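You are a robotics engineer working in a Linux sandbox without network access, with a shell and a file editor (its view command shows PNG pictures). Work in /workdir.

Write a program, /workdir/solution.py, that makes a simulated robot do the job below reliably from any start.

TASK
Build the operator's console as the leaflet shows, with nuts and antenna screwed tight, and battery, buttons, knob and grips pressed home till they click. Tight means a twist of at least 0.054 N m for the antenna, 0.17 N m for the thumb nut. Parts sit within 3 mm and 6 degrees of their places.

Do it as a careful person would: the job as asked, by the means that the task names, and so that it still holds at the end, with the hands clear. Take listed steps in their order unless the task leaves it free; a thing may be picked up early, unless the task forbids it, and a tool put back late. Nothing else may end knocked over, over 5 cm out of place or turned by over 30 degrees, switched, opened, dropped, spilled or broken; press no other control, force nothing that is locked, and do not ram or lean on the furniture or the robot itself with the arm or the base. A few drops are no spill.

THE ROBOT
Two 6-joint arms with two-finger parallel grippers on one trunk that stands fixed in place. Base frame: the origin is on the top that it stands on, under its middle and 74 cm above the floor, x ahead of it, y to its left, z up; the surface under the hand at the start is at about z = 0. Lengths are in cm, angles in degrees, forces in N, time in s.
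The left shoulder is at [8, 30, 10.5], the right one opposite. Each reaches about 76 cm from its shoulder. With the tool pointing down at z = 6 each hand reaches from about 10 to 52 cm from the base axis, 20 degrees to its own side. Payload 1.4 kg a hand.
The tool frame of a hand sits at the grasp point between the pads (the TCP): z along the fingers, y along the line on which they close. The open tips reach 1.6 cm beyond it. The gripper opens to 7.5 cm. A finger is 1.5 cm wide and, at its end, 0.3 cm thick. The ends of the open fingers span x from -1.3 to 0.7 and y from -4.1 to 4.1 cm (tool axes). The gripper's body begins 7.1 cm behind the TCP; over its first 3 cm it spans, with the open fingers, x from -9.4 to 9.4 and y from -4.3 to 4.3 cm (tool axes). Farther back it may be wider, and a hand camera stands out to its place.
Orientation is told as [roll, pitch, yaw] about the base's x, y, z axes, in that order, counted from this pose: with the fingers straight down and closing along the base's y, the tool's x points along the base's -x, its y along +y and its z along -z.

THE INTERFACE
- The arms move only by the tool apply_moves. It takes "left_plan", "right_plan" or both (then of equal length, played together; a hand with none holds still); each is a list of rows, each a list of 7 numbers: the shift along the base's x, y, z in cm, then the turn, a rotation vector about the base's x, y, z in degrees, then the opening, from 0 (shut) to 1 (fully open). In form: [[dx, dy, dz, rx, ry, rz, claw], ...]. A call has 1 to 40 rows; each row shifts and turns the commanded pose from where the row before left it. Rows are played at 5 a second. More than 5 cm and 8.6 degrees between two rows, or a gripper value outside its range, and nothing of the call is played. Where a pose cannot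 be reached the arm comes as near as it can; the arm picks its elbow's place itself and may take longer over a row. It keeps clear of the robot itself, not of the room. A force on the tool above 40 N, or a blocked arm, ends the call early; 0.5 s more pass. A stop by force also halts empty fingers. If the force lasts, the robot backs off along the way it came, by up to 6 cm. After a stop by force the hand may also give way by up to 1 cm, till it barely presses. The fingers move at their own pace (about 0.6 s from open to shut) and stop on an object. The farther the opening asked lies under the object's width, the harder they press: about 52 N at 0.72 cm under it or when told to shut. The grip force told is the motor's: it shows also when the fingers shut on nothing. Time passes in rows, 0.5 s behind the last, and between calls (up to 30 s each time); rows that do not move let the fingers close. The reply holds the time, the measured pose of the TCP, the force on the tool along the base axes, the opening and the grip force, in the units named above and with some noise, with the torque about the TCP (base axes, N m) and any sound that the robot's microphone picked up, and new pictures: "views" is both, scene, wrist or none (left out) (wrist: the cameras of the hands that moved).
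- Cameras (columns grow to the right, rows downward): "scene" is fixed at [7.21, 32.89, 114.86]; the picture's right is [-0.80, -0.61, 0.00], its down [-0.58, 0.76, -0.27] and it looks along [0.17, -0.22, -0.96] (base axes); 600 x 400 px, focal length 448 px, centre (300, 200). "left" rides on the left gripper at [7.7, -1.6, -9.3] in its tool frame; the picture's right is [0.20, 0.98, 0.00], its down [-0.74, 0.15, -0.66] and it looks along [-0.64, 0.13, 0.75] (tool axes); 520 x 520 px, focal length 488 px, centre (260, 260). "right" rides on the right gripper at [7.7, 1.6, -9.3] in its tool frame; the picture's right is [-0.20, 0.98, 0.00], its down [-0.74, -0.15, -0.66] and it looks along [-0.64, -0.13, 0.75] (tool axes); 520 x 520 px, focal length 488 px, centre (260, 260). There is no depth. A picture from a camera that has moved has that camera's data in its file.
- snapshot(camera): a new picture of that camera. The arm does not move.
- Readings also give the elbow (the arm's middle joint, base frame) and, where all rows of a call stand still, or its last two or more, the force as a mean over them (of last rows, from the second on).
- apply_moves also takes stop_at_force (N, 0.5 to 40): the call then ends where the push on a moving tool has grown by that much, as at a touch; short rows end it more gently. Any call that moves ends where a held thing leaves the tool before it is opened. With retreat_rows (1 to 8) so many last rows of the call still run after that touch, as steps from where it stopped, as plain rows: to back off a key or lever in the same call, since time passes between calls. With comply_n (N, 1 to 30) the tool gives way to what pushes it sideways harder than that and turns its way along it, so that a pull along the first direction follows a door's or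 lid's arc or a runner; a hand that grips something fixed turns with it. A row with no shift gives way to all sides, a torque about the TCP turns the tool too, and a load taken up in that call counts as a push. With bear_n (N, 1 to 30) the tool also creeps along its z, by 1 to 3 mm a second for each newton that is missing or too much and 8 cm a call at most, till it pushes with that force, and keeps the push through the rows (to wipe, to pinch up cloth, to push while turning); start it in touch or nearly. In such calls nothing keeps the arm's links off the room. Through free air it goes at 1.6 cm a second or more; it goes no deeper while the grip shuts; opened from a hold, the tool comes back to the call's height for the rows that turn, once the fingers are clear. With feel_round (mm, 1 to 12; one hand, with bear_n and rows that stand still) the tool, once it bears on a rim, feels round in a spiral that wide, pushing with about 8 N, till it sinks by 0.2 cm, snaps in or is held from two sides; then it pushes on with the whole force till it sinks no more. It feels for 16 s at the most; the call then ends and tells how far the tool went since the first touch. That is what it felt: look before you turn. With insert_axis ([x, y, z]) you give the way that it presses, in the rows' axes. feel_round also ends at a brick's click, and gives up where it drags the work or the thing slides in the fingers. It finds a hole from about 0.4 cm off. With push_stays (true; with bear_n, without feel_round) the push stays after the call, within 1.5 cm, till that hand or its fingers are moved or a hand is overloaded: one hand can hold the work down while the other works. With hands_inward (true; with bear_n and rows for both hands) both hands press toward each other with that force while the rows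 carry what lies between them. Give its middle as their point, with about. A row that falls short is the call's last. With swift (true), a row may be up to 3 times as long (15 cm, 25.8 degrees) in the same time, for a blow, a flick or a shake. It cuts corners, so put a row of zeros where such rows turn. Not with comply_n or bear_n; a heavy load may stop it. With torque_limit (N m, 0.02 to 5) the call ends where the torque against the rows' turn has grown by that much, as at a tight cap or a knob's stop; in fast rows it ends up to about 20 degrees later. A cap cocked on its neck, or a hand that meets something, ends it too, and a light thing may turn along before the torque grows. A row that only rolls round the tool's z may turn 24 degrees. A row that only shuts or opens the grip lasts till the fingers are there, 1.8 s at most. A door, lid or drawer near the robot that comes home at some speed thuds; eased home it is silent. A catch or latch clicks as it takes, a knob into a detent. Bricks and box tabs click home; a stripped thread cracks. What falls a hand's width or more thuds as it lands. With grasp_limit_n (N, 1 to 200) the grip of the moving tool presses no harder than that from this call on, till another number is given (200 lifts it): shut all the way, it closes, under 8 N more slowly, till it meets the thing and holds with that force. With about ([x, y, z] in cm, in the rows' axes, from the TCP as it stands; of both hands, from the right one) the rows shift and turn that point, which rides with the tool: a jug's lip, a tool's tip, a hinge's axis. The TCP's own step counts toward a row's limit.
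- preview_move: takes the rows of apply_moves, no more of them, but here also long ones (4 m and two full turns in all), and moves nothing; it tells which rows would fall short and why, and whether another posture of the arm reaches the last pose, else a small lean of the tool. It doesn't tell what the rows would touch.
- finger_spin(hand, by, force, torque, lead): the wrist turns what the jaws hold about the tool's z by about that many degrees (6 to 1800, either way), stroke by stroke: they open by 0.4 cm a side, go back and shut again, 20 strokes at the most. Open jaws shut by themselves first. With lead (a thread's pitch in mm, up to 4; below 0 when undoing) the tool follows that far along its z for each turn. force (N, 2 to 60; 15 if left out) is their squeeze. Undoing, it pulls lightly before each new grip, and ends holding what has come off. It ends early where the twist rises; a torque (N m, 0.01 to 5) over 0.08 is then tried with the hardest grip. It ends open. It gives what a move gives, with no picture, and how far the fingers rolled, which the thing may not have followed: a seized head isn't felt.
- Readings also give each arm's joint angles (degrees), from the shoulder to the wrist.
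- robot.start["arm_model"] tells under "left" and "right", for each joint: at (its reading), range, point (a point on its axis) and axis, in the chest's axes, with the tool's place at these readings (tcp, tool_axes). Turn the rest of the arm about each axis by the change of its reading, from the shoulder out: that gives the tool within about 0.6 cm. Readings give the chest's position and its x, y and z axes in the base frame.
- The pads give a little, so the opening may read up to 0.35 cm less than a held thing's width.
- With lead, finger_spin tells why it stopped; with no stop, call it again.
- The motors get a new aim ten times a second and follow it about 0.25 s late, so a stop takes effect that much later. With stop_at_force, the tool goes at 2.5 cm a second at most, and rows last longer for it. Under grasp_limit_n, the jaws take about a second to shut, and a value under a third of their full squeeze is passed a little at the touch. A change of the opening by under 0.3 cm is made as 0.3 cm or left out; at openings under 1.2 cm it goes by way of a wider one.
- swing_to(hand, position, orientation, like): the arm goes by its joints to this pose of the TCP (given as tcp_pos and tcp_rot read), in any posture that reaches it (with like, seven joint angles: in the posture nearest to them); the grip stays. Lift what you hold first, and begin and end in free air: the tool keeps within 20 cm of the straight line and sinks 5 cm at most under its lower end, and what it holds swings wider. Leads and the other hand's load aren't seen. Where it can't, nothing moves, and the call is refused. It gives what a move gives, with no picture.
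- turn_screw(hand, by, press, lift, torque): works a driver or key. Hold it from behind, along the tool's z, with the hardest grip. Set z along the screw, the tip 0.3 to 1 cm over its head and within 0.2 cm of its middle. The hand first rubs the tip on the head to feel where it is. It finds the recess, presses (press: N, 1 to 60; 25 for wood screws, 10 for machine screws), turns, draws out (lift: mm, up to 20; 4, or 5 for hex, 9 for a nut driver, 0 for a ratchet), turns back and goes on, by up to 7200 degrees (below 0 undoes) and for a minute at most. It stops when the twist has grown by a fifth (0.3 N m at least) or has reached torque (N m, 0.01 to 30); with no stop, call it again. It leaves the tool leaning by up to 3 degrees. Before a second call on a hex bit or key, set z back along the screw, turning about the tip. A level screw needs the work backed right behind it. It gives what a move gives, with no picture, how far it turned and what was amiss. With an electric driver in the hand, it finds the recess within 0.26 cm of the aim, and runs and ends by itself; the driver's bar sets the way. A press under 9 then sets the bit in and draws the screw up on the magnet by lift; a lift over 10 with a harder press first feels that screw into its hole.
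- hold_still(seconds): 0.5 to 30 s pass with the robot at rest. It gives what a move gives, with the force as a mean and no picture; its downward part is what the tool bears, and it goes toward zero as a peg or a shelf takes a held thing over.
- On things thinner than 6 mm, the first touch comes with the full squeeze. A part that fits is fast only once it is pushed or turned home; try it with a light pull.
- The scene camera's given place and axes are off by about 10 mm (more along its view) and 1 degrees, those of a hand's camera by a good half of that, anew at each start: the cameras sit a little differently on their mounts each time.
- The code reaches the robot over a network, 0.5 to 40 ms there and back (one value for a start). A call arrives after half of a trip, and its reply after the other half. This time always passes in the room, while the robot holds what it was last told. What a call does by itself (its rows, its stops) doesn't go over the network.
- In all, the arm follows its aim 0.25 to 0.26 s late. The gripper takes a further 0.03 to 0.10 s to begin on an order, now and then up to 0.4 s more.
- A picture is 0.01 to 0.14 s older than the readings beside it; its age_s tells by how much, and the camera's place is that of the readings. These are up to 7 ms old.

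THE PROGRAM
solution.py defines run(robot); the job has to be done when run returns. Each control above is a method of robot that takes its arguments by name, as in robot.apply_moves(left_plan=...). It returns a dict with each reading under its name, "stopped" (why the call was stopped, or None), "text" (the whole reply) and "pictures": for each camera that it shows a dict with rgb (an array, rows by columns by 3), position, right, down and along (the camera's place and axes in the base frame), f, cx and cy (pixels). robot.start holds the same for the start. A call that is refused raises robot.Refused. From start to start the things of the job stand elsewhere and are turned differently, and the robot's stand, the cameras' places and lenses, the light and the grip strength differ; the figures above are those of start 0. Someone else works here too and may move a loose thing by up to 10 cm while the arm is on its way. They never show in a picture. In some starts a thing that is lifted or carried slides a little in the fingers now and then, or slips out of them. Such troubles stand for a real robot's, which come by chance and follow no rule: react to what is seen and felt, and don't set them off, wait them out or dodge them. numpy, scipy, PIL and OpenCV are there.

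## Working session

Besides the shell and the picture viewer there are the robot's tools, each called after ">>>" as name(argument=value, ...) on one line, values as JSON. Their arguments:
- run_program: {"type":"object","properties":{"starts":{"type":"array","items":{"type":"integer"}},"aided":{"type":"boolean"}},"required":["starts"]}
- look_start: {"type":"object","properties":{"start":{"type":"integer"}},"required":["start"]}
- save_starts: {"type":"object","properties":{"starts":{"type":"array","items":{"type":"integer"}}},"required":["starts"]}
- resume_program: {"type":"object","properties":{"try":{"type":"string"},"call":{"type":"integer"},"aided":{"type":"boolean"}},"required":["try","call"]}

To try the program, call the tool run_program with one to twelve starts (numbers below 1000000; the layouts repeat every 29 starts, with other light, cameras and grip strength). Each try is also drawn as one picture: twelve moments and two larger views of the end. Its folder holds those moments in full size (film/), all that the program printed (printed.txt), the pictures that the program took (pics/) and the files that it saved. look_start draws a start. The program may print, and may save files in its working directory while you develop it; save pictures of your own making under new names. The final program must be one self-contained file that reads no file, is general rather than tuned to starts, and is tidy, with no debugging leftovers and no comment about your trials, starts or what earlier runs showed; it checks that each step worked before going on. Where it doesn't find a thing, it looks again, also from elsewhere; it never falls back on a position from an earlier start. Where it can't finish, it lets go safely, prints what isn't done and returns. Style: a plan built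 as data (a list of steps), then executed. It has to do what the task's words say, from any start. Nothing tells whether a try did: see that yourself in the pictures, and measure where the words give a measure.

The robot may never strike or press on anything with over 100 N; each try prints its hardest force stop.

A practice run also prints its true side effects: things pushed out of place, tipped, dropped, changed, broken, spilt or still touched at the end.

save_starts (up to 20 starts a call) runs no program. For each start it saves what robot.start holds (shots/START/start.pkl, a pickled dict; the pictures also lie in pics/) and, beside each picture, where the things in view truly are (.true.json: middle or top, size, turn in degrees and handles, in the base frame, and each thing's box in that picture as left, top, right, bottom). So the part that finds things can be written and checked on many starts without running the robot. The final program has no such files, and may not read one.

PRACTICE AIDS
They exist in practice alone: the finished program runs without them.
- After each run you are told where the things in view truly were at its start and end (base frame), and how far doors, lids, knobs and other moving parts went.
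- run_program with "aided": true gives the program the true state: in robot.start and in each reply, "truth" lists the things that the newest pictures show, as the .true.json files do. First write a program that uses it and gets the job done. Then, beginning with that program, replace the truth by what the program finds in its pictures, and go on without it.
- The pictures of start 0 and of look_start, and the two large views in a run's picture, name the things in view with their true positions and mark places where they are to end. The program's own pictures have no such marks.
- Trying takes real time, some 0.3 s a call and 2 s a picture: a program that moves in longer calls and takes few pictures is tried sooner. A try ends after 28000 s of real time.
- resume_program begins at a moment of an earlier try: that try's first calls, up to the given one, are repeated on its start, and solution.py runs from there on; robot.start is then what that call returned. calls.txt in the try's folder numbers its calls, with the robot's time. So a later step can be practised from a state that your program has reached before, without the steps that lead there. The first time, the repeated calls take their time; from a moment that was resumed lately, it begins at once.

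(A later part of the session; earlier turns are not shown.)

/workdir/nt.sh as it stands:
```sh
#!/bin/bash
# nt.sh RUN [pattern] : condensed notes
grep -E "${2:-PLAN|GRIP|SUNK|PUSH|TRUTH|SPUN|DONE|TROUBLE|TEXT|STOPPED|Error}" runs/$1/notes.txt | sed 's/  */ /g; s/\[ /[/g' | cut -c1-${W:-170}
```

```bash
cd /workdir; cat src/d_arm.py src/f_hand.py
```

```text
# ----------------------------------------------------------------------------------------------
# Arms: kinematics, and joint commands that allow for friction
# ----------------------------------------------------------------------------------------------

JOINTS = [0, 1, 3, 4, 5, 6]
STIFFNESS = np.radians([80.0, 80.0, 80.0, 10.0, 10.0, 10.0])
MASSES = np.triu(np.tile([1.4, 1.0, 0.45, 0.4, 0.7], (6, 1)), -1)
SAG = np.array([0.0, 0.04, 0.0, 0.5, 0.7, 0.0])
PLAY = np.array([0.15, 0.03, 0.0, 0.06, 0.1, 0.17])
MOUNTS = {"left": nudge(np.array([7.73, -1.63, -9.33, -34.32, -27.97, 74.70])),
          "right": nudge(np.array([7.73, 1.63, -9.33, -29.48, -36.25, 96.82]))}


class Chain:
    """The joints of one arm. All methods take one posture or an array of them."""

    def __init__(self, model, chest):
        self.rest, self.range = np.array(model["at"])[JOINTS], np.array(model["range"])[JOINTS]
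        self.pivots, self.axes = np.array(model["point"])[JOINTS] + chest, unit(np.array(model["axis"])[JOINTS])
        self.tool = pose(np.add(model["tcp"], chest), turn(turn_of(np.array(model["tool_axes"]).T)))
        self.twists = np.zeros((6, 4, 4))
        self.twists[:, :3, :3] = np.cross(np.eye(3), self.axes[:, None])
        self.twists[:, :3, 3] = np.cross(self.pivots, self.axes)

    def links(self, q):
        """The tool's pose, and a point on and the direction of each joint's axis."""
        angles = np.radians(q - self.rest)[..., None, None]
        frames = np.eye(4) + np.sin(angles) * self.twists + (1 - np.cos(angles)) * (self.twists @ self.twists)
        for joint in range(1, 6):
            frames[..., joint, :, :] = frames[..., joint - 1, :, :] @ frames[..., joint, :, :]
        pivots = (frames[..., :3, :3] @ self.pivots[:, :, None])[..., 0] + frames[..., :3, 3]
        return frames[..., 5, :, :] @ self.tool, pivots, (frames[..., :3, :3] @ self.axes[:, :, None])[..., 0]

    def place(self, q):
        return self.links(q)[0]

    def solve(self, goal, q, rounds=25):
        """The posture nearest to q that puts the tool at the goal, and by how much it misses."""
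        q = np.broadcast_to(q, goal.shape[:-2] + (6,)).copy()
        for _ in range(rounds):
            tool, pivots, axes = self.links(q)
            rest = goal[..., :3, :3] @ tool[..., :3, :3].swapaxes(-1, -2)
            twist = (rest - rest.swapaxes(-1, -2))[..., [2, 0, 1], [1, 2, 0]]
            twist = unit(twist) * np.arctan2(np.linalg.norm(twist, axis=-1), np.einsum("...ii", rest) - 1)[..., None]
            error = np.concatenate([goal[..., :3, 3] - tool[..., :3, 3], 20 * twist], -1)
            if np.abs(error).max() < 1e-4:
                break
            slopes = np.concatenate([np.cross(axes, tool[..., None, :3, 3] - pivots), 20 * axes], -1)
            step = np.linalg.solve(slopes @ slopes.swapaxes(-1, -2) + 0.3 * np.eye(6), slopes @ error[..., None])
            step = np.degrees(step[..., 0])
            q += step * np.minimum(1, 25 / (np.abs(step).max(-1, keepdims=True) + 1e-9))
        return q, np.abs(error).max(-1)

    def margin(self, q):
        return np.minimum(q - self.range[:, 0], self.range[:, 1] - q).min(-1)

    def motions(self, q, point):
        """How a degree of each joint shifts a point of the tool and turns the tool."""
        tool, pivots, axes = self.links(q)
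        return np.c_[np.radians(np.cross(axes, carry(tool, point) - pivots)), axes]

    def torques(self, q, point, force):
        """What a force (N) at a point means for each joint (N m)."""
        _, pivots, axes = self.links(q)
        return (axes * np.cross(point - pivots, force)).sum(-1) / 100

    def weight(self, q):
        """The torques with which the arm's own weight loads its joints."""
        tool, pivots, axes = self.links(q)
        hand = tool[..., None, :3, :] @ [1.0, 0.0, -10.0, 1.0]
        centres = np.concatenate([(pivots[..., 1:3, :] + pivots[..., 2:4, :]) / 2, pivots[..., 4:, :], hand], -2)
        moments = MASSES @ centres - MASSES.sum(1)[:, None] * pivots
        return (axes * np.cross(moments, -0.0981 * UP)).sum(-1)

    def drag(self, q):
        """How far each joint trails its command."""
        return np.array([0.42, 0.35, 0.4, 0.75, 0.8, 0.9]) + [0, 0.11, 0.12, 0, 0, 0] * np.abs(self.weight(q))
class Trouble(Exception):
    """Something did not go as planned; the step is taken up again from what is seen."""


class Arm:
    """One arm. Postures are angles of its links, as they would read without the play of the gears."""

    def __init__(self, robot, world, name):
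        self.robot, self.world, self.name = robot, world, name
        self.side = 1 if name == "left" else -1
        self.chain = Chain(robot.start["arm_model"][name], np.array(robot.start["chest position"]))
        self.slots = np.arange(len(ARM_DOUBT)) + (name == "right") * len(ARM_DOUBT)
        self.gain, self.mounted = np.float32([0.87, 0.94, 1.03]), False
        self.held = self.hold = self.felt = self.link = None
        self.lag, self.claw = np.zeros((2, 6)), 1.0
        self.read(robot.start)
        self.aim, self.synced = self.q.copy(), False

    def read(self, reply):
        axes = Rotation.from_euler("xyz", reply[self.name + "_tcp_rot"], degrees=True).as_matrix() @ DOWN
        angles = np.array(reply[self.name + "_joint angles"])[JOINTS]
        self.q = self.chain.solve(pose(reply[self.name + "_tcp_pos"], axes), angles)[0]
        self.link = self.q if self.link is None else np.clip(self.link, self.q - PLAY, self.q + PLAY)
        self.opening, self.reply = reply[self.name + "_opening"], reply
        return reply

    def error(self, q):
        state = self.world.state[self.slots]
        return state[OFFSETS] + state[SLACK] + SAG * self.chain.weight(q)

    def true(self, q):
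        return q + self.error(q)

    def stand(self):
        return nudge(self.world.state[self.slots[STAND]])

    def mount(self):
        return MOUNTS[self.name] @ nudge(self.world.state[self.slots[MOUNT]])

    def tool(self, q=None):
        return self.stand() @ self.chain.place(self.true(self.link if q is None else q))

    def camera(self):
        return self.tool() @ self.mount()

    def grip(self):
        """The pose of what the hand holds, in the tool's frame."""
        return self.mount() @ pose(self.felt) @ self.hold

    def posture(self, goal, near=None):
        """The postures that bring the tool to the goals, and how far they stay from the joints' limits."""
        goal = inv(self.stand()) @ goal
        if near is None:
            away = goal[..., :2, 3] - self.chain.pivots[0, :2]
            near = np.tile([0.0, 15, 85, 65, 90, 0], away.shape[:-1] + (1,))
            near[..., 0] = -np.degrees(np.arctan2(away[..., 1], away[..., 0]))
            near[..., 5] = wrap(np.degrees(np.arctan2(-goal[..., 0, 1], goal[..., 1, 1])) + near[..., 0])
        q, miss = self.chain.solve(goal, near)
        q = wrap(q - self.error(q))
        return q, np.where(miss < 0.02, self.chain.margin(q), -10)

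    def play(self, aims, **options):
        """Commands these joint angles, one for each row or more where they lie too far apart."""
        ends = np.array([self.aim, *aims])
        counts = np.ceil((0.36 if "swift" in options else 1.08) * strides(self.chain.place(ends))).clip(1).astype(int)
        aims = np.vstack([ends[:1], *(np.linspace(a, b, count + 1)[1:] for a, b, count in zip(ends, ends[1:], counts))])
        frames = self.chain.place(aims)
        rows = [[*map(float, b[:3, 3] - a[:3, 3]), *map(float, turn_of(b[:3, :3] @ a[:3, :3].T)), float(self.claw)]
                for a, b in zip(frames, frames[1:])]
        for first in range(0, len(rows), 40):
            reply = self.robot.apply_moves(**{self.name + "_plan": rows[first:first + 40]}, **options)
            self.aim = aims[min(first + 40, len(rows))]
            self.read(reply)
            if "out of reach" in reply["text"]:
                note("STOPPED", [v for k, v in reply.items() if "out of reach" in k])  #dbg
                self.sync()
                raise Trouble("the arm cannot get there")
            if reply["stopped"]:
                self.aim, self.synced = self.q.copy(), False
                break
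        return reply

    def lead(self, q, way):
        """How far the command has to lead a link that is to move this way."""
        return way * (self.chain.drag(q) + PLAY + np.where(way > 0, self.lag[0], self.lag[1]))

    def move(self, path, pace=0.9, free=True, **options):
        """Moves through postures at a share of full speed and eases into the last."""
        path = np.array([self.link, *path])
        fine = np.vstack([path[:1], *(np.linspace(a, b, 9)[1:] for a, b in zip(path, path[1:]))])
        marks = np.r_[0, np.cumsum(strides(self.chain.place(fine)) + 1e-6)] / pace
        count = int(np.ceil(marks[-1] + 1))
        left = np.arange(count)[::-1]
        left = np.where(left < 2, left ** 2 / 3, left - 0.9).clip(0, marks[-1])
        rows = np.array([np.interp(marks[-1] - left, marks, joint) for joint in fine.T]).T
        return self.follow(rows, free, **options)

    def follow(self, rows, free=True, extra=0.0, **options):
        """Plays one posture a row. Joints that are to stay are left to their friction."""
        aims, link, turned, offset, way = [], self.link, self.link, self.aim - self.link, np.zeros(6)
        for row in rows:
            moving = np.abs(row - link) > 0.06
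            turned = np.where(moving & (np.sign(row - link) != way), link, turned)
            way, link = np.where(moving, np.sign(row - link), way), np.where(moving, row, link)
            aims.append(row + np.where(way == 0, 0.7 * offset, self.lead(row, way)))
        self.link = turned
        reply = self.play(np.array(aims) + extra, **options)
        late = way * (link - self.link) * (np.abs(link - turned) > 0.45)
        note("    late", late, "way", way.astype(int))  #dbg
        if free and not reply["stopped"]:
            self.lag += 0.2 * np.clip(late, -0.5, 0.5) * [way > 0, way < 0]
        return reply

    def height(self, point, q=None):
        return carry(self.tool(q), point)[2]

    def lowered(self, q, point, height):
        """The posture in which the shoulder alone has brought a point of the tool to this height."""
        q = q.copy()
        for _ in range(4):
            q[1] += np.clip((height - self.height(point, q)) / self.chain.motions(q, point)[1, 2], -8, 8)
        return q

    def miss(self, goal, point, lever):
        """By how much, across and in yaw at the end of a lever, lowering the shoulder would miss the goal."""
        tool = self.tool(self.lowered(self.link, point, carry(goal, point)[2]))
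        yaw = turn_of(goal[:3, :3] @ tool[:3, :3].T)[2]
        return np.r_[(carry(goal, point) - carry(tool, point))[:2], np.radians(yaw) * lever]

    def trim(self, goal, point, lever, tolerance):
        """Takes out a small miss with the wrist. A joint cannot creep, so for a short step it backs off first."""
        joints = [3, 4, 5] if lever else [3, 4]
        for _ in range(6):
            miss = self.miss(goal, point, lever)
            note("   trim", miss * 10)  #dbg
            if norm(miss) < tolerance:
                return
            motions = self.chain.motions(self.true(self.link), point)
            motions -= motions[:, 2:3] * motions[1] / motions[1, 2]
            effects = (motions[joints][:, [0, 1, 5]] * [1, 1, np.radians(lever)]).T
            step = np.zeros(6)
            step[joints] = np.linalg.lstsq(effects, miss, rcond=0.03)[0].clip(-3, 3)
            sizes = np.abs(step[joints]) * np.linalg.norm(effects, axis=0)
            step[joints] *= sizes >= min(0.55 * tolerance, sizes.max())
            run = np.sign(step) * np.maximum(np.abs(step), 0.8)
            self.follow([self.link + step - share * run for share in (1, 1, 0.5, 0.15, 0)])

    def load(self, q, point, force):
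        """How far the joints have to be commanded beyond a posture to bear down with a force."""
        return self.chain.torques(self.true(q), carry(self.chain.place(self.true(q)), point), -force * UP) / STIFFNESS

    def sink(self, point, height, force=0.0, **options):
        """Brings a point of the tool to a height with the shoulder alone, ready to bear on what it meets."""
        landing = self.lowered(self.link, point, height)
        landing[1] += self.load(landing, point, force)[1]
        count = int(abs(self.height(point) - self.height(point, landing)) / 0.3) + 2
        return self.follow(np.linspace(self.link, landing, count + 1)[1:], not force, **options)

    def settle(self, point, height, **options):
        """Lowers a point of the tool to a height in free air, again where the shoulder stuck or overshot."""
        aim = height
        for _ in range(4):
            reply = self.sink(point, aim, **options)
            error = self.height(point) - height
            note("   settle", error)  #dbg
            if abs(error) < 0.18:
                break
            aim -= 0.6 * error
            if error < 0:
                self.sink(point, height + 1)
        return reply

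    def push(self, point, depth, force, **options):
        """Goes straight down by depth and then bears on a point of the tool with a growing force."""
        q = self.posture(pose(-depth * UP) @ self.tool(), self.link)[0]
        load = self.load(q, point, force)
        load += np.clip(q - self.link + load, -1, 1) * self.chain.drag(q)
        if depth > 0.5:
            self.follow(np.linspace(self.link, q, int(depth / 0.35) + 3)[1:], False)
        return self.play(np.linspace(self.aim, q + load, int(force / 6) + 3)[1:], **options)

    def orbit(self, tool, axis):
        """All the postures, clockwise, of a tool that turns about an upright axis."""
        yaws = np.arange(240, -241, -6.0)
        near = self.link + np.outer(yaws, np.eye(6)[5])
        yaws, near = yaws[np.abs(near[:, 5]) < 135], near[np.abs(near[:, 5]) < 135]
        postures, margins = self.posture(np.array([pose(axis, yaw=yaw) @ pose(-axis) @ tool for yaw in yaws]), near)
        return yaws[margins > 3], postures[margins > 3]

    def relax(self, **options):
        return self.play(np.linspace(self.aim, self.q, 4)[1:], **options)

    def sync(self):
        """Makes the commanded pose known again, after a stop or after the robot has moved by itself."""
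        frame = self.chain.place(self.q)
        angles = Rotation.from_matrix(frame[:3, :3] @ DOWN).as_euler("xyz", degrees=True)
        self.aim, self.synced = self.q.copy(), True
        self.read(self.robot.swing_to(hand=self.name, position=frame[:3, 3].tolist(), orientation=angles.tolist(),
                                      like=np.insert(self.q, 2, 0).tolist()))

    def spread(self, opening, **options):
        self.claw = float(np.clip(opening / WIDEST, 0, 1))
        return self.play([self.aim], **options)


def strides(frames):
    """The steps between poses, in units of the longest row."""
    shifts = np.linalg.norm(np.diff(frames[:, :3, 3], axis=0), axis=1)
    turns = np.degrees(np.arccos(np.clip(((frames[1:, :3, :3] * frames[:-1, :3, :3]).sum((1, 2)) - 1) / 2, -1, 1)))
    return np.maximum(shifts / 5, turns / 8.6)
```

```bash
cd /workdir; W=150 ./nt.sh 017_start0 "SPUN|TROUBLE|TEXT|STOPPED|PLAN|DONE|SUNK" | tail -n +45 | cut -c1-130 | head -120
```

```text
[304 627s] SPUN back [0. -0.19 0.42]
[307 636s] SPUN 1530.47 limit 2.20 0.06 [-2.8, 0.7, 0.1] pad 6.11 [-0.1 0.02]
[308 646s] SPUN 1581.41 limit 2.20 0.05 [-2.2, 1.7, 0.7] pad 6.13 [-0.15 0.09]
[309 652s] SPUN 1631.47 limit 2.20 0.01 [2.8, -1.7, 0.1] pad 6.16 [-0.03 0.06]
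[310 660s] SPUN 1686.27 limit 2.20 0.07 [2.5, -1.2, 0.9] pad 6.14 [0.03 0.04]
[313 666s] SPUN back [-0.02 -0.16 0.33]
[316 676s] SPUN 1744.72 limit 2.20 0.04 [-2.0, 1.6, -0.7] pad 6.00 [-0.1 -0.01]
[317 685s] SPUN 1795.64 limit 2.20 0.04 [-0.8, 1.2, -0.6] pad 6.00 [-0.11 0.09]
[318 691s] SPUN 1845.89 limit 2.20 0.02 [2.6, -1.3, -0.6] pad 6.03 [-0.01 0.09]
[319 698s] SPUN 1900.56 limit 2.20 0.06 [0.1, -1.2, 0.3] pad 6.00 [0.05 0.12]
[322 704s] SPUN back [0.05 -0.13 0.14]
[324 713s] SPUN 1958.78 limit 2.20 0.07 [-4.5, 0.1, 0.5] pad 5.75 [-0.19 -0.07]
[325 720s] SPUN 2009.47 limit 2.20 0.04 [-2.9, 2.1, -0.1] pad 5.73 [-0.28 0.13]
[326 726s] SPUN 2056.98 limit 2.20 0.49 [3.5, -1.1, 0.6] pad 5.74 [-0.1 0.24]
[327 732s] SPUN 2110.81 limit 2.20 0.40 [3.5, -0.9, 0.2] pad 5.73 [0.49 0.69]
[330 738s] SPUN back [0.06 -0.03 0.14]
[332 741s] TEXT apply_moves ['stopped in row 5 (left hand): the torque grew by the amount asked; the commanded pose is now the mea
[332 741s] SPUN 2114.53 limit 2.20 -0.02 [0.5, -1.4, 0.5] pad 5.71 [0.05 0.02]
[333 743s] TEXT apply_moves ['stopped in row 5 (left hand): the torque grew by the amount asked; the commanded pose is now the mea
[333 743s] SPUN 2118.48 limit 3 0.00 [0.0, -0.3, 0.7] pad 5.70 [0.16 0.01]
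[334 751s] SPUN 2171.53 limit 4 0.61 [-2.4, 2.0, 0.2] pad 5.71 [0.45 0.25]
[335 757s] SPUN 2220.88 limit 4 0.42 [2.8, 0.3, -0.8] pad 5.79 [0.69 0.12]
[336 763s] TEXT apply_moves ['stopped in row 27 (left hand): the held thing left the tool; the commanded pose is now the measured 
[336 763s] SPUN 2269.35 limit 4 -0.05 [-0.1, 0.8, -0.4] pad 5.78 [1.14 -1.3 ]
[337 770s] SPUN 2327.80 limit 6 0.01 [2.6, -2.6, -0.8] pad 6.07 [0.77 -1.22]
[340 776s] SPUN back [0.07 0.05 0.52]
[342 784s] SPUN 2385.43 limit 6 0.39 [-2.3, 1.1, 0.5] pad 6.05 [0.31 0.26]
[343 791s] SPUN 2433.88 limit 6 0.63 [-2.6, 0.6, -0.5] pad 6.09 [0.27 0.33]
[344 797s] SPUN 2481.65 limit 6 0.45 [1.9, -2.0, 0.0] pad 6.16 [0.36 0.3 ]
[345 803s] SPUN 2535.94 limit 6 0.22 [2.8, -0.5, 0.3] pad 6.14 [0.41 0.34]
[348 809s] SPUN back [0.07 -0.09 0.49]
[350 818s] SPUN 2594.58 limit 6 0.29 [-2.0, 2.1, 0.1] pad 5.96 [0.34 0.18]
[351 824s] SPUN 2642.50 limit 6 0.66 [-2.8, 1.7, -0.6] pad 6.00 [0.3 0.28]
[352 830s] SPUN 2690.21 limit 6 0.47 [2.8, -0.1, 0.2] pad 6.06 [0.36 0.42]
[353 837s] SPUN 2744.73 limit 6 0.21 [3.7, -0.6, -0.2] pad 6.07 [0.54 0.44]
[356 843s] SPUN back [-0.14 0.13 0.34]
[359 853s] SPUN 2801.92 limit 6 0.30 [-2.2, 0.1, -1.1] pad 5.89 [-0.41 -0.29]
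[360 856s] TEXT apply_moves ['stopped in row 12 (left hand): the held thing left the tool; the commanded pose is now the measured 
[360 856s] SPUN 2822.03 limit 6 -0.06 [0.4, -0.6, 0.3] pad 6.37 [-1.36 -0.16]
[363 860s] DONE thumb nut True [-0.15 0.04 0.07]
[363 860s] PLAN thumb nut 5.86 left [12.9 39.24] lean [-0. -0.] None
[369 869s] STOPPED ["row 1 (row 1: the arm would meet the robot's body; short by 0.9 cm and 3.0 degrees)"]
[370 869s] TROUBLE the arm cannot get there
[370 869s] PLAN thumb nut 5.54 left [12.91 39.28] lean [-0. -0.] None
[390 899s] SUNK thumb nut [0, 0.55, 0] below entry 0.11 [0.15 0.44 0.89 0.4 0.26 0.03]
[406 921s] SUNK thumb nut [0, 0, 0] below entry 0.35 [-0.08 -0.03 0.69 -0.75 -3.18 0.09]
[408 930s] SPUN 207.78 limit 0.80 0.07 [1.6, -3.8, 0.6] pad 6.02 [0.02 -0.01]
[411 936s] SPUN back [0.13 -0.13 0.35]
[416 943s] TEXT apply_moves ['stopped in row 4 (left hand): the torque grew by the amount asked; the commanded pose is now the mea
[416 943s] SPUN 217.06 limit 0.80 -0.05 [1.7, -3.3, 3.6] pad 6.31 [-0.08 0.02]
[417 951s] SPUN 271.25 limit 1.20 0.07 [-3.0, 4.0, -0.2] pad 6.33 [-0.03 0.03]
[418 958s] SPUN 322.28 limit 1.20 0.07 [1.4, -2.7, -0.1] pad 6.37 [-0.01 -0.04]
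[419 964s] SPUN 373.58 limit 1.20 0.10 [1.8, -4.2, 1.7] pad 6.36 [-0.03 -0.11]
[420 970s] SPUN 428.80 limit 1.20 0.07 [2.0, -3.7, 0.0] pad 6.36 [-0.03 -0.03]
[423 976s] SPUN back [0.04 -0.07 0.29]
[425 986s] SPUN 485.36 limit 1.20 0.05 [-1.5, 2.3, -0.2] pad 6.31 [-0.11 -0.04]
[426 993s] SPUN 536.66 limit 1.20 0.08 [-3.4, 3.2, 0.0] pad 6.34 [-0.11 0.12]
[427 999s] SPUN 586.92 limit 1.20 0.06 [2.3, -5.0, 0.8] pad 6.36 [0.01 0.07]
[428 1006s] SPUN 640.38 limit 1.20 0.04 [2.6, -3.4, 0.0] pad 6.33 [0.05 -0.04]
[431 1011s] SPUN back [0.06 0. 0.18]
[433 1020s] SPUN 696.59 limit 1.20 0.08 [-1.7, 2.6, 0.3] pad 6.18 [-0.08 0.09]
[434 1027s] SPUN 747.86 limit 1.20 0.05 [-4.2, 5.2, 0.4] pad 6.18 [-0.1 0.14]
[435 1033s] SPUN 798.08 limit 1.20 0.04 [2.6, -4.1, 1.6] pad 6.25 [-0.02 0.07]
[436 1040s] SPUN 851.57 limit 1.20 0.05 [3.0, -3.6, 0.9] pad 6.20 [-0. 0.01]
[439 1045s] SPUN back [-0.01 -0.02 0.05]
[441 1053s] SPUN 907.98 limit 1.20 0.03 [-4.2, 4.5, -0.4] pad 5.99 [-0.17 -0. ]
[442 1059s] SPUN 958.83 limit 1.20 0.04 [-0.6, 2.5, 0.1] pad 5.99 [-0.16 0.07]
[443 1066s] SPUN 1008.63 limit 1.20 0.06 [2.3, -3.6, 1.1] pad 6.05 [-0.07 0.06]
[444 1072s] SPUN 1061.85 limit 1.20 0.03 [2.4, -3.1, 1.0] pad 5.99 [-0.02 -0.01]
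[447 1078s] SPUN back [0.04 -0.06 0.13]
[449 1086s] SPUN 1118.06 limit 1.20 0.05 [-2.0, 5.3, 0.6] pad 5.94 [-0.22 0.04]
[450 1092s] SPUN 1168.98 limit 1.20 0.01 [-3.8, 5.5, -0.6] pad 5.94 [-0.21 0.23]
[451 1099s] SPUN 1219.15 limit 1.20 0.08 [3.3, -5.4, 1.6] pad 6.00 [-0.04 0.18]
[452 1105s] SPUN 1272.41 limit 1.20 0.10 [1.0, -2.0, 1.1] pad 5.94 [0.08 0.13]
[455 1111s] SPUN back [-0.05 -0.17 0.15]
[457 1114s] STOPPED ['row 1 (row 1: joint 6 at its end (1 is at the shoulder); short by 0.8 cm and 2.0 degrees)']
[458 1114s] TROUBLE the arm cannot get there
[518 1273s] TROUBLE the thumb nut is nowhere to be seen
[579 1438s] TROUBLE the thumb nut is nowhere to be seen
[640 1602s] TROUBLE the thumb nut is nowhere to be seen
 checkpoint(job,n);job.install(PLAN[n])
```

```bash
cd /workdir; cat src/c_vision.py
```

```text
# ----------------------------------------------------------------------------------------------
# Vision: the edges that a shape should show are matched to those of a picture
# ----------------------------------------------------------------------------------------------

def hue(colours):
    """Two measures of tint and one of brightness."""
    colours = np.asarray(colours, np.float32)
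    logs = np.log(colours + 0.3 * colours.mean(-1, keepdims=True) + 6)
    return np.stack([logs[..., 0] - logs[..., 1], logs[..., 2] - logs[..., 1], logs.mean(-1)], -1)


def likeness(seen, expected):
    seen, expected = hue(seen), hue(expected)
    tint = 0.085 + 0.24 * np.linalg.norm(expected[..., :2], axis=-1)
    gaps = seen - expected
    return np.exp(-0.5 * ((gaps[..., :2] ** 2).sum(-1) / tint ** 2 + (gaps[..., 2] / 0.6) ** 2))


class Picture:
    """A hand camera's picture, balanced on the table's colour. The rows that show the gripper's body are cut off."""

    def __init__(self, data, gain):
        self.smooth = cv2.GaussianBlur(np.asarray(data["rgb"], np.float32)[:-44], (0, 0), 0.7)
        pixels = self.smooth[::4, ::4].reshape(-1, 3)
        tints = hue(pixels * gain)
        for tolerance in (0.125, 0.06):
            table = (np.linalg.norm(tints[:, :2] - hue(TABLE)[:2], axis=1) < tolerance) & (tints[:, 2] > 4.35)
            if table.mean() > 0.06:
                gain = (TABLE / np.median(pixels[table], axis=0)).astype(np.float32)
                tints = hue(pixels * gain)
        self.gain = gain
        self.smooth *= gain
        self.focal = float(data["f"])
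        self.centre = np.array([data["cx"], data["cy"]], float) - 0.5
        self.size = np.array(self.smooth.shape[1::-1])
        self.up = -UP
        self.hand = []

    def project(self, points):
        return self.centre + self.focal * points[..., :2] / np.maximum(points[..., 2:], 0.5)

    def rays(self, pixels):
        pixels = np.asarray(pixels, float)
        return np.concatenate([(pixels - self.centre) / self.focal, np.ones(pixels.shape[:-1] + (1,))], -1)

    def inside(self, pixels, border=4):
        return ((pixels > border) & (pixels < self.size - 1 - border)).all(-1)

    def sample(self, pixels):
        grid = np.ascontiguousarray(pixels, np.float32)
        return cv2.remap(self.smooth, grid, None, cv2.INTER_LINEAR, borderMode=cv2.BORDER_REPLICATE)

    @cached_property
    def bare(self):
        """Where the picture shows the table, lit or in shadow."""
        tints = hue(cv2.GaussianBlur(self.smooth, (0, 0), 1.2)) - hue(TABLE)
        return (np.linalg.norm(tints[..., :2], axis=-1) < 0.095) & (np.abs(tints[..., 2] + 0.2) < 0.8)

    @cached_property
    def slopes(self):
        half = cv2.pyrDown(self.smooth)
        both = np.dstack([cv2.Sobel(half, cv2.CV_32F, *order, scale=1 / 8) for order in ((1, 0), (0, 1))])
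        return np.pad(both / (np.linalg.norm(both, axis=2, keepdims=True) + 4), ((64, 64), (64, 64), (0, 0)))

    def frames(self, shape, frame):
        """The corners of the box in which a shape appears, or None where it is out of view."""
        points = carry(frame, shape.corners)
        flat = self.project(points[points[:, 2] > 2])
        if len(flat) and (flat.max(0) > 0).all() and (flat.min(0) < self.size).all():
            return flat.min(0), flat.max(0)
        return None

    def cover(self, bodies):
        mask = np.zeros(self.size[::-1], np.uint8)
        for shape, frame in bodies:
            for rings, _ in shape.solids:
                flat = np.clip(self.project(carry(frame, rings.reshape(-1, 3))), -5000, 5000)
                cv2.fillConvexPoly(mask, cv2.convexHull(flat.round().astype(np.int32)), 1)
        return mask

    def cast(self, bodies, pixels):
        """Depth, colour, shading and body number of what (shape, pose) pairs would show at the pixels."""
        depth, owner = np.full(len(pixels), np.inf), np.full(len(pixels), -1)
        colour, shade = np.tile(np.array(TABLE, float), (len(pixels), 1)), np.full((len(pixels), 1), 0.8)
        rays = self.rays(pixels)
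        for number, (shape, frame) in enumerate(bodies):
            flat = self.project(carry(frame, shape.corners))
            starts = [span[0] for span in shape.spans]
            low, high = np.minimum.reduceat(flat, starts), np.maximum.reduceat(flat, starts)
            near = ((pixels[:, 0] >= low[:, :1]) & (pixels[:, 0] <= high[:, :1])
                    & (pixels[:, 1] >= low[:, 1:]) & (pixels[:, 1] <= high[:, 1:]))
            normals = shape.normals @ frame[:3, :3].T
            offsets = shape.offsets + normals @ frame[:3, 3]
            light = 0.72 + 0.28 * normals @ self.up
            for solid in np.flatnonzero(near.any(1)):
                _, first, last = shape.spans[solid]
                chosen = np.flatnonzero(near[solid])
                slope = rays[chosen] @ normals[first:last].T
                reach = offsets[first:last] / np.where(slope == 0, 1e-12, slope)
                entries = np.where(slope < 0, reach, 0.0)
                face, entry = entries.argmax(1), entries.max(1)
                hit = (entry < np.where(slope >= 0, reach, np.inf).min(1)) & (entry < depth[chosen]) & (entry > 0)
                chosen = chosen[hit]
                depth[chosen], owner[chosen] = entry[hit], number
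                colour[chosen], shade[chosen, 0] = shape.colours[solid], light[first + face[hit]]
        return depth, colour, shade, owner


class Edges:
    """Points on the visible edges of a shape, each with the change of colour to expect across it."""

    def __init__(self, picture, shape, frame, others=(), most=700):
        facing = shape.normals @ inv(frame)[:3, 3] > shape.offsets
        one, two = facing[shape.edges[:, 2]], facing[shape.edges[:, 3]]
        ends = shape.edges[(one ^ two) | (shape.sharp & one), :2]
        corners = carry(frame, shape.corners)
        ends = ends[(corners[ends, 2] > 2).all(1)]
        flat = picture.project(corners)
        along = flat[ends[:, 1]] - flat[ends[:, 0]]
        lengths = np.linalg.norm(along, axis=1)
        total = np.r_[0, np.cumsum(lengths)]
        marks = np.arange(1.0, total[-1], np.clip(total[-1] / (3 * most), 2.0, 8.0))
        which = np.searchsorted(total, marks) - 1
        share = ((marks - total[which]) / lengths[which])[:, None]
        ends, across = ends[which], unit(along[which]) @ [[0, 1], [-1, 0]]
        points = corners[ends[:, 0]] * (1 - share) + corners[ends[:, 1]] * share
        pixels = picture.project(points)
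        keep = np.flatnonzero(picture.inside(pixels))
        probes = pixels[keep] + across[keep] * np.array([0, 0.8, -0.8])[:, None, None]
        depth, colour, shade, _ = picture.cast([(shape, frame), *others, *picture.hand], probes.reshape(-1, 2))
        depth, (_, one, two) = depth.reshape(3, -1), (colour * shade).reshape(3, -1, 3)
        sides = np.array([one - two, 0.6 * one - two, one - 0.6 * two, 0.33 * one - two, one - 0.33 * two]).transpose(1, 0, 2)
        strength = np.linalg.norm(one - two, axis=1)
        painted = np.linalg.norm(np.subtract(*colour.reshape(3, -1, 3)[1:]), axis=1) > 0
        sides[~painted] = sides[~painted, :1]
        good = np.flatnonzero((depth[0] > points[keep, 2] - 0.08) & (strength > 14)
                              & (depth[1:].min(0) > points[keep, 2] - 0.6))
        good = good[::len(good) // most + 1]
        keep = keep[good]
        self.picture, self.ends, self.share, self.across = picture, ends[keep], share[keep], across[keep]
        self.local, self.pixels = carry(inv(frame), points[keep]), pixels[keep]
        self.contrasts, self.strength, self.trust = unit(sides[good]), strength[good], 0.3 + 0.7 * painted[good]

    def __len__(self):
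        return len(self.pixels)

    def scan(self, reach):
        """Finds the picture's edges of the expected colour change within reach pixels of each point."""
        steps = np.arange(-reach - 1.5, reach + 1.6, 0.5)
        line = self.pixels[:, None] + steps[:, None] * self.across[:, None]
        side = (self.across @ [[0, 1], [-1, 0]])[:, None]
        profile = (self.picture.sample(line + side) + self.picture.sample(line - side)) / 2
        slope = profile[:, 2:] - profile[:, :-2]
        response = (slope @ self.contrasts.swapaxes(1, 2) * [1, 0.8, 0.8, 0.7, 0.7]).max(-1).clip(0)
        response = response ** 3 / ((slope ** 2).sum(-1) + 1e-6)
        left, middle, right = response[:, :-2], response[:, 1:-1], response[:, 2:]
        peak = (middle > left) & (middle >= right) & (middle > 1.5)
        self.offsets = steps[2:-2] + np.where(peak, (left - right) / (4 * (left + right - 2 * middle) - 1e-9), 0)
        self.merit = peak * middle ** 2 / (middle ** 2 + (2.5 + 0.04 * self.strength[:, None]) ** 2)

    def shift(self, frame):
        """How far each point lies across its edge at this pose, and how that changes with a small step."""
        points = carry(frame, self.local)
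        moved_by = ((self.picture.project(points) - self.pixels) * self.across).sum(1)
        pull = np.c_[self.across, -(self.across * points[:, :2]).sum(1) / points[:, 2]]
        pull = (pull * self.picture.focal / points[:, 2:]) @ frame[:3, :3]
        return moved_by, np.c_[pull, np.radians(np.cross(self.local, pull))]

    def match(self, moved_by, spread):
        """The likeliest distance from each point to its edge, and the weight that it deserves."""
        gaps = self.offsets - moved_by[:, None]
        odds = self.merit * np.exp(-0.5 * np.minimum((gaps / spread) ** 2, 60))
        total = odds.sum(1)
        return (odds * gaps).sum(1) / (total + 1e-9), total / (total + 0.3)


class Sight:
    """How much of a shape should be in view, and whether its colours or those of the table are there."""

    def __init__(self, picture, shape, frame, others=()):
        self.share = self.area = self.likeness = self.bare = self.alone = 0.0
        box = picture.frames(shape, frame)
        if box is None:
            return
        low, high = np.maximum(box[0] - 5, -300), np.minimum(box[1] + 5, picture.size + 300)
        grid = low + (high - low) * (np.indices((26, 26)).reshape(2, -1).T + 0.5) / 26
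        depth, colour, shade, owner = picture.cast([(shape, frame)], grid)
        free = picture.inside(grid, 1) & (picture.cast([*others, *picture.hand], grid)[0] >= depth)
        shown, beside = free & (owner == 0), free & (owner < 0)
        if shown.any():
            bare = picture.bare[tuple(np.clip(grid, 0, picture.size - 1).astype(int).T[::-1])]
            self.share, self.area = shown.sum() / (owner == 0).sum(), shown.mean() * np.prod(high - low)
            self.likeness = float(likeness(picture.sample(grid[None, shown])[0], (colour * shade)[shown]).mean())
            self.bare, self.alone = bare[shown].mean(), bare[beside].sum() / max(beside.sum(), 1)


def fit(picture, shape, guess, doubt, others=(), start=None, reach=8):
    """Refines a pose in the camera's frame; doubt is the covariance of the guess, in the shape's axes.

    Returns the pose, the share of the expected edges that were found, and the information gained.
    """
    frame, prior = guess if start is None else start, np.linalg.inv(doubt)
    score, gained = 0.0, np.zeros((6, 6))
    for spreads in (np.geomspace(reach / 1.8, 1.2, 10), [1.3, 1.0, 0.8, 0.8, 0.7, 0.7]):
        edges = Edges(picture, shape, frame, others)
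        if len(edges) < 12:
            return frame, 0.0, np.zeros((6, 6))
        edges.scan(np.ceil(2 * spreads[0]))
        for spread in spreads:
            moved_by, slopes = edges.shift(frame)
            gaps, weights = edges.match(moved_by, spread)
            weighted = slopes.T * weights * edges.trust / (spread ** 2 * (1.5 + len(edges) / 100))
            gained = weighted @ slopes
            step = np.linalg.solve(gained + prior, weighted @ gaps - prior @ step_of(inv(guess) @ frame))
            frame = frame @ nudge(step)
        found = weights * np.exp(-0.5 * (gaps / 0.9) ** 2)
        score = 1.35 * np.average(found, weights=np.minimum(edges.strength, 80) * edges.trust)
    return frame, score, gained


def slide(picture, shape, frame, reach, deep=0.0, others=()):
    """Shifts a pose by up to reach pixels across the line of sight and deep cm along it, to where it matches best."""
    edges = Edges(picture, shape, frame, others, most=160)
    if len(edges) < 12:
        return frame, 0.0
    span, middle = int(min(reach / 2 + 1, 63)), carry(frame, edges.local.mean(0))
    wanted = (edges.across[:, :, None] * edges.contrasts[:, :1]).reshape(-1, 6)
    wanted = (wanted * np.sqrt(edges.trust[:, None])).astype(np.float32)
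    count = int(deep / norm(middle) * norm(edges.pixels.std(0)) / 3 + 0.5)
    results = []
    for depth in np.arange(-count, count + 1) * deep / (count + 0.5):
        trial = pose(unit(middle) * depth) @ frame
        pixels = np.clip(picture.project(carry(trial, edges.local)), 0, picture.size - 1)
        votes = np.zeros((2 * span + 1, 2 * span + 1), np.float32)
        for (column, row), change in zip(np.round(pixels / 2).astype(int) + 64, wanted):
            window = picture.slopes[row - span:row + span + 1, column - span:column + span + 1]
            votes += np.maximum(window @ change, 0) ** 2
        row, column = np.unravel_index(votes.argmax(), votes.shape)
        target = picture.rays(picture.project(middle) + 2.0 * np.array([column - span, row - span]))
        swing = np.degrees(np.cross(unit(middle), unit(target)))
        results.append((pose(axes=turn(swing)) @ trial, votes.max() / (edges.trust.sum() + 10)))
    return max(results, key=lambda result: result[1])
```

```bash
cd /workdir; cat src/e_world.py
```

```text
# ----------------------------------------------------------------------------------------------
# The world: one Kalman filter holds the errors of both arms and the places of all things
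# ----------------------------------------------------------------------------------------------

OFFSETS, SLACK, MOUNT, STAND = (np.arange(6) + 6 * part for part in range(4))
ARM_DOUBT = np.r_[[2, 2, 2, 2.5, 2.5, 3], [0.08, 0.04, 0.05, 0.08, 0.08, 0.1],
                  [0.45, 0.45, 0.8, 0.5, 0.5, 0.5], [0.25, 0.25, 0.5, 0.5, 0.8, 0.1]]
FLAT = [0, 1, 5]


class Thing:
    """Its place is x, y and yaw on the table or, once fitted, in the case; rest is its pose on that place."""

    def __init__(self, kind, slots):
        self.kind, self.slots = kind, slots
        self.rest, self.parent, self.step, self.known = np.eye(4), None, None, False


class World:
    def __init__(self):
        kinds = [kind for kind in KINDS.values() for _ in range(kind.count)]
        first = 2 * len(ARM_DOUBT)
        self.things = [Thing(kind, first + 3 * number + np.arange(3)) for number, kind in enumerate(kinds)]
        self.case, self.hints = self.things[0], []
        self.cov = np.diag(np.r_[ARM_DOUBT, ARM_DOUBT, np.ones(3 * len(kinds))] ** 2)
        self.state = np.zeros(len(self.cov))

    def forget(self, slots, values, spreads):
        self.cov[slots, :] = self.cov[:, slots] = 0
        self.state[slots], self.cov[slots, slots] = values, np.square(spreads)

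    def loosen(self, slots, spreads):
        self.cov[slots, slots] += np.square(spreads)

    def put(self, thing, place, spreads=(3, 3, 20), rest=None, parent=None):
        thing.rest, thing.parent, thing.known = np.eye(4) if rest is None else rest, parent, True
        self.forget(thing.slots, place, spreads)

    def ground(self, thing):
        x, y, yaw = self.state[thing.slots]
        return (self.ground(thing.parent) if thing.parent else np.eye(4)) @ pose([x, y, 0], yaw=yaw)

    def frame(self, thing):
        return self.ground(thing) @ thing.rest

    def loose(self, name):
        return [thing for thing in self.things if thing.kind.name == name and thing.known and not thing.parent]

    def slopes(self, arm, frame, thing=None):
        """How the pose of a frame, as the arm's camera sees it, changes with each entry of the state."""
        slopes = np.zeros((6, len(self.state)))
        _, pivots, axes = arm.chain.links(arm.true(arm.link))
        local = inv(frame) @ arm.stand()
        axes = axes @ local[:3, :3].T
        joints = np.c_[np.radians(np.cross(carry(local, pivots), axes)), axes].T
        slopes[:, arm.slots] = -np.c_[joints, joints, transfer(frame, arm.camera()), transfer(frame, arm.stand())]
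        while thing:
            about = self.ground(thing) @ pose(yaw=-self.state[thing.slots[2]])
            slopes[:, thing.slots] = transfer(frame, about)[:, FLAT]
            thing = thing.parent
        return slopes

    def learn(self, slopes, doubt, step, gained):
        """Takes in a fit that began with this doubt and moved its pose by step."""
        link = self.cov @ slopes.T
        self.state += link @ np.linalg.solve(doubt, step)
        self.cov -= link @ np.linalg.solve(np.eye(6) + gained @ doubt, gained) @ link.T
        self.cov = (self.cov + self.cov.T) / 2


def model_doubt(shape, frame):
    """What a fit cannot tell, because a shape is never quite the thing: mostly its distance and its tilt."""
    ray = carry(inv(frame), [0, 0, 0]) - shape.middle
    doubt = np.diag(np.r_[[0.012] * 3, [0.06 + 1.5 / shape.size] * 3] ** 2)
    doubt[:3, :3] += np.outer(ray, ray) * (0.002 + 0.025 / shape.size) ** 2
    return doubt


class Match:
    """A shape fitted to a picture, from a guess with the given doubt."""

    def __init__(self, picture, shape, guess, doubt, others, start=None):
        self.doubt = doubt + model_doubt(shape, guess)
        ray = carry(guess, shape.middle) @ guess[:3, :3]
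        blur = picture.focal / max(norm(ray), 8) * np.sqrt(np.linalg.eigvalsh(doubt[:3, :3])[-1])
        deep = 3 * np.sqrt(unit(ray) @ doubt[:3, :3] @ unit(ray))
        if start is not None:
            start = slide(picture, shape, start, 10, deep, others)[0]
        elif blur > 2.5:
            start = slide(picture, shape, guess, 3 * blur, deep, others)[0]
        self.frame, self.edges, self.gained = fit(picture, shape, guess, self.doubt, others, start)
        self.step = step_of(inv(guess) @ self.frame)
        self.surprise = float(self.step @ np.linalg.solve(self.doubt, self.step))
        self.sight = Sight(picture, shape, self.frame, others)
        self.merit = self.edges * self.sight.likeness * np.exp(-self.surprise / 60)
        self.good = self.edges > 0.5 and self.sight.likeness > 0.15 and self.surprise < 30

    def convinces(self, kind):
        """Whether the fit is good enough for a thing that was not expected there."""
        if not self.good or self.merit < 0.38 or self.sight.likeness < 0.4:
            return False
        if kind.shape.size > 10:
            return self.sight.area > (10000 if kind.period else 3000)
        return self.edges > 0.58 and self.sight.share > 0.7 and self.sight.alone > 0.4


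class Look:
    """Brings the world up to date with one picture of a hand's camera."""

    def __init__(self, world, arm, data):
        self.world, self.arm, self.seen, self.holding = world, arm, {}, False
        self.picture = picture = Picture(data, arm.gain)
        arm.gain, picture.up = picture.gain, arm.camera()[2, :3]
        world.forget(arm.slots[SLACK], 0, ARM_DOUBT[SLACK])
        world.loosen(arm.slots[OFFSETS], [0.02] * 6)
        world.loosen(world.case.slots, [0.02, 0.02, 0.05])
        hand = fingers(arm.opening)
        if not arm.mounted:
            self.find_fingers(hand)
        picture.hand = [(hand, inv(arm.mount()))]
        if arm.held:
            self.holding = self.follow_held()
            picture.hand.append((arm.held.kind.shape, arm.hold))

    def body(self, thing):
        return thing.kind.shape, inv(self.arm.camera()) @ self.world.frame(thing)

    def around(self, shape, frame, things):
        """Those of the things that overlap a shape in the picture."""
        box = self.picture.frames(shape, frame)
        bodies = [self.body(thing) for thing in things if thing.known and box]
        boxes = [self.picture.frames(*body) for body in bodies]
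        return [body for body, other in zip(bodies, boxes)
                if other and (other[0] < box[1] + 10).all() and (other[1] > box[0] - 10).all()]

    def find_fingers(self, hand):
        """Where the fingers appear tells how the camera sits on the hand."""
        slopes = np.zeros((6, len(self.world.state)))
        slopes[:, self.arm.slots[MOUNT]] = -transfer(np.eye(4), self.arm.mount())
        match = Match(self.picture, hand, inv(self.arm.mount()), slopes @ self.world.cov @ slopes.T, [])
        note("fingers", self.arm.name, match.edges, match.surprise, match.step)  #dbg
        if match.edges > 0.62 and match.surprise < 30:
            self.world.learn(slopes, match.doubt, match.step, match.gained)
            self.arm.mounted = True

    def follow_held(self):
        """Checks that the part is still in the fingers, and takes note where it has slid in them."""
        arm = self.arm
        shape = arm.held.kind.shape
        others = self.around(shape, arm.hold, self.world.things)
        about = transfer(arm.grip(), pose(PAD))
        for scale in (1, 4):
            doubt = about @ np.diag((scale * np.array([0.03, 0.02, 0.08, 0.3, 2.0, 0.3])) ** 2) @ about.T
            match = Match(self.picture, shape, arm.hold, doubt, others)
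            corners = [self.picture.project(carry(frame, shape.corners)) for frame in (arm.hold, match.frame)]
            drift = np.linalg.norm(corners[0] - corners[1], axis=1)[self.picture.inside(corners[0])].mean()
            note("  held", scale, "edges", match.edges, "like", match.sight.likeness, "surprise", match.surprise, "drift", drift, match.step)  #dbg
            if match.edges > 0.5 and match.surprise < 30:
                arm.hold = match.frame if drift > 1.2 else arm.hold
                return True
        return False

    def track(self, thing, shift=0.0, start=None):
        """Fits a known thing where it should be, or within shift of that; forgets it where it has gone."""
        world = self.world
        shape, frame = self.body(thing)
        others = self.around(shape, frame, [other for other in world.things if other is not thing])
        sight = Sight(self.picture, shape, frame, others)
        least = 0 if thing.parent and shape.size > 8 else 0.3 if shift else 0.5
        if sight.area < 200 or (sight.share < least and sight.area < 5000) or norm(frame[:3, 3]) > 65:
            return False
        slopes = world.slopes(self.arm, world.frame(thing), thing)
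        spreads = np.array([shift, shift, min(10, 60 / shape.size) * shift])
        leeway = slopes[:, thing.slots] * spreads
        match = Match(self.picture, shape, frame, slopes @ world.cov @ slopes.T + leeway @ leeway.T, others, start)
        note("  track", thing.kind.name, shift, "edges", match.edges, "like", match.sight.likeness, "surprise", match.surprise, "share", sight.share, "bare", sight.bare, match.step[:3], match.good)  #dbg
        if match.good:
            world.loosen(thing.slots, spreads)
            world.learn(slopes, match.doubt, match.step, match.gained)
            self.seen[thing] = match
        elif not shift and not thing.parent:
            return self.track(thing, 0.7)
        elif sight.bare > 0.6 and not thing.parent and thing is not world.case:
            thing.known = False
        return match.good

    def track_all(self):
        for thing in self.world.things:
            if thing.known and self.picture.frames(*self.body(thing)):
                self.track(thing)

    def on_table(self, pixels, height):
        camera = self.arm.camera()
        rays = self.picture.rays(pixels) @ camera[:3, :3].T
        return camera[:3, 3] + rays * (height - camera[2, 3]) / np.minimum(rays[..., 2:], -0.05)

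    def height_doubt(self):
        slopes = self.world.slopes(self.arm, pose(self.on_table(self.picture.centre, 0)))[2]
        return np.sqrt(slopes @ self.world.cov @ slopes)

    def place_of(self, frame, rest):
        """The place on the table that a pose in the camera's frame stands for."""
        ground = frame @ inv(rest)
        return [*self.on_table(self.picture.project(ground[:3, 3]), 0)[:2], yaw_of(self.arm.camera() @ ground)]

    def blobs(self):
        """The patches that are neither table nor anything seen, largest first, each with its outline."""
        picture = self.picture
        taken = picture.cover([*picture.hand, *(self.body(thing) for thing in self.seen)])
        taken = cv2.dilate(taken, np.ones((9, 9), np.uint8)) > 0
        mask = cv2.morphologyEx((~picture.bare & ~taken).astype(np.uint8), cv2.MORPH_OPEN, np.ones((3, 3), np.uint8))
        free = cv2.erode((~taken).astype(np.uint8), np.ones((5, 5), np.uint8), borderValue=0) > 0
        count, labels, stats, _ = cv2.connectedComponentsWithStats(mask)
        for number in sorted(range(1, count), key=lambda number: -stats[number, 4]):
            if stats[number, 4] > 120:
                blob = (labels == number).astype(np.uint8)
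                outline = max(cv2.findContours(blob, cv2.RETR_EXTERNAL, cv2.CHAIN_APPROX_NONE)[0], key=len)[:, 0]
                yield np.argwhere(blob)[:, ::-1], outline, free[outline[:, 1], outline[:, 0]]

    def guesses(self, kind, pixels, outline, free):
        """The poses, in the camera's frame, in which a thing of this kind could have made the patch."""
        shape, whole, deep = kind.shape, free.mean() > 0.9, 2.5 * self.height_doubt()
        chords = np.roll(self.on_table(outline, 1), -8, 0) - self.on_table(outline, 1)
        square = np.degrees(np.angle(((chords[:, 0] + 1j * chords[:, 1]) ** 4)[free & np.roll(free, -8)].sum())) / 4
        for rest in [np.eye(4)]:
            middle = carry(rest, shape.middle)
            spot = self.on_table(pixels.mean(0), 0.7 * middle[2])
            yaws = square + np.arange(0, kind.period or 1, 90)
            for yaw in np.r_[yaws - 22, yaws, yaws + 22] if kind.period and shape.size < 16 else yaws:
                frame = inv(self.arm.camera()) @ pose([*spot[:2], 0], yaw=yaw) @ pose([*-middle[:2], 0]) @ rest
                area = Sight(self.picture, shape, frame).area
                if (0.3 if whole else 0.2) * area < len(pixels) < 2.2 * area:
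                    reach = shape.size * (0.18 if whole else 0.32) * self.picture.focal / norm(frame[:3, 3])
                    yield *slide(self.picture, shape, frame, reach, deep), rest

    def identify(self, kind, pixels, outline, free):
        """The best fits of a kind to a patch, or to what the patch has of its colours, each with its rest."""
        every = len(pixels) // 1500 + 1
        colours = self.picture.smooth[pixels[::every, 1], pixels[::every, 0]]
        similar = np.repeat(likeness(colours[:, None], 0.85 * kind.palette).max(1) > 0.4, every)[:len(pixels)]
        pixels = pixels if similar.mean() > 0.55 else pixels[similar]
        if len(pixels) < 120:
            return
        for frame, _, rest in sorted(self.guesses(kind, pixels, outline, free), key=lambda guess: -guess[1])[:3]:
            x, y, yaw = self.place_of(frame, rest)
            ground = pose([x, y, 0], yaw=yaw)
            slopes = self.world.slopes(self.arm, ground @ rest)
            leeway = transfer(ground @ rest, ground)[:, FLAT] * [0.5, 0.5, min(12, 80 / kind.shape.size)]
            doubt = slopes @ self.world.cov @ slopes.T + leeway @ leeway.T
            frame = inv(self.arm.camera()) @ ground @ rest
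            yield Match(self.picture, kind.shape, frame, doubt, self.around(kind.shape, frame, self.seen), frame), rest

    def discover(self):
        """Finds out what the patches are that nothing accounts for."""
        tried = set()
        while blob := next((blob for blob in self.blobs() if len(blob[0]) not in tried), None):
            tried.add(len(blob[0]))
            if norm(self.on_table(blob[0].mean(0), 0) - self.arm.camera()[:3, 3]) < 60:
                self.explain(blob)

    def explain(self, blob):
        world, found = self.world, []
        for kind in KINDS.values():
            missing = [thing for thing in world.things if thing.kind is kind and thing not in self.seen
                       and not thing.parent and thing is not self.arm.held]
            if missing:
                found += [(match, rest, missing) for match, rest in self.identify(kind, *blob)]
        note(" blob", len(blob[0]), self.on_table(blob[0].mean(0), 0)[:2], [(e[2][0].kind.name, f'{e[0].merit:.2f} {e[0].edges:.2f} {e[0].sight.share:.2f}') for e in sorted(found, key=lambda e: -e[0].merit)[:3]])  #dbg
        match, rest, missing = max(found, key=lambda entry: entry[0].merit, default=(None, None, None))
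        if not match:
            return
        kind, place = missing[0].kind, self.place_of(match.frame, rest)
        rival = max((entry[0].merit for entry in found if entry[2][0].kind is not kind), default=0)
        askew = kind.name == "leaflet" and abs(wrap(place[2] + 90)) > 30
        if match.convinces(kind) and match.merit > 1.25 * rival and not askew:
            thing = min(missing, key=lambda one: norm(world.state[one.slots[:2]] - place[:2]) if one.known else 3)
            note(" FOUND", thing.kind.name, np.array(place), thing.known and world.state[thing.slots])  #dbg
            world.put(thing, place, (10, 10, 60), rest)
            self.track(thing, start=match.frame)
        elif match.merit > 0.15:
            world.hints.append((match.merit, kind.name, place))
```

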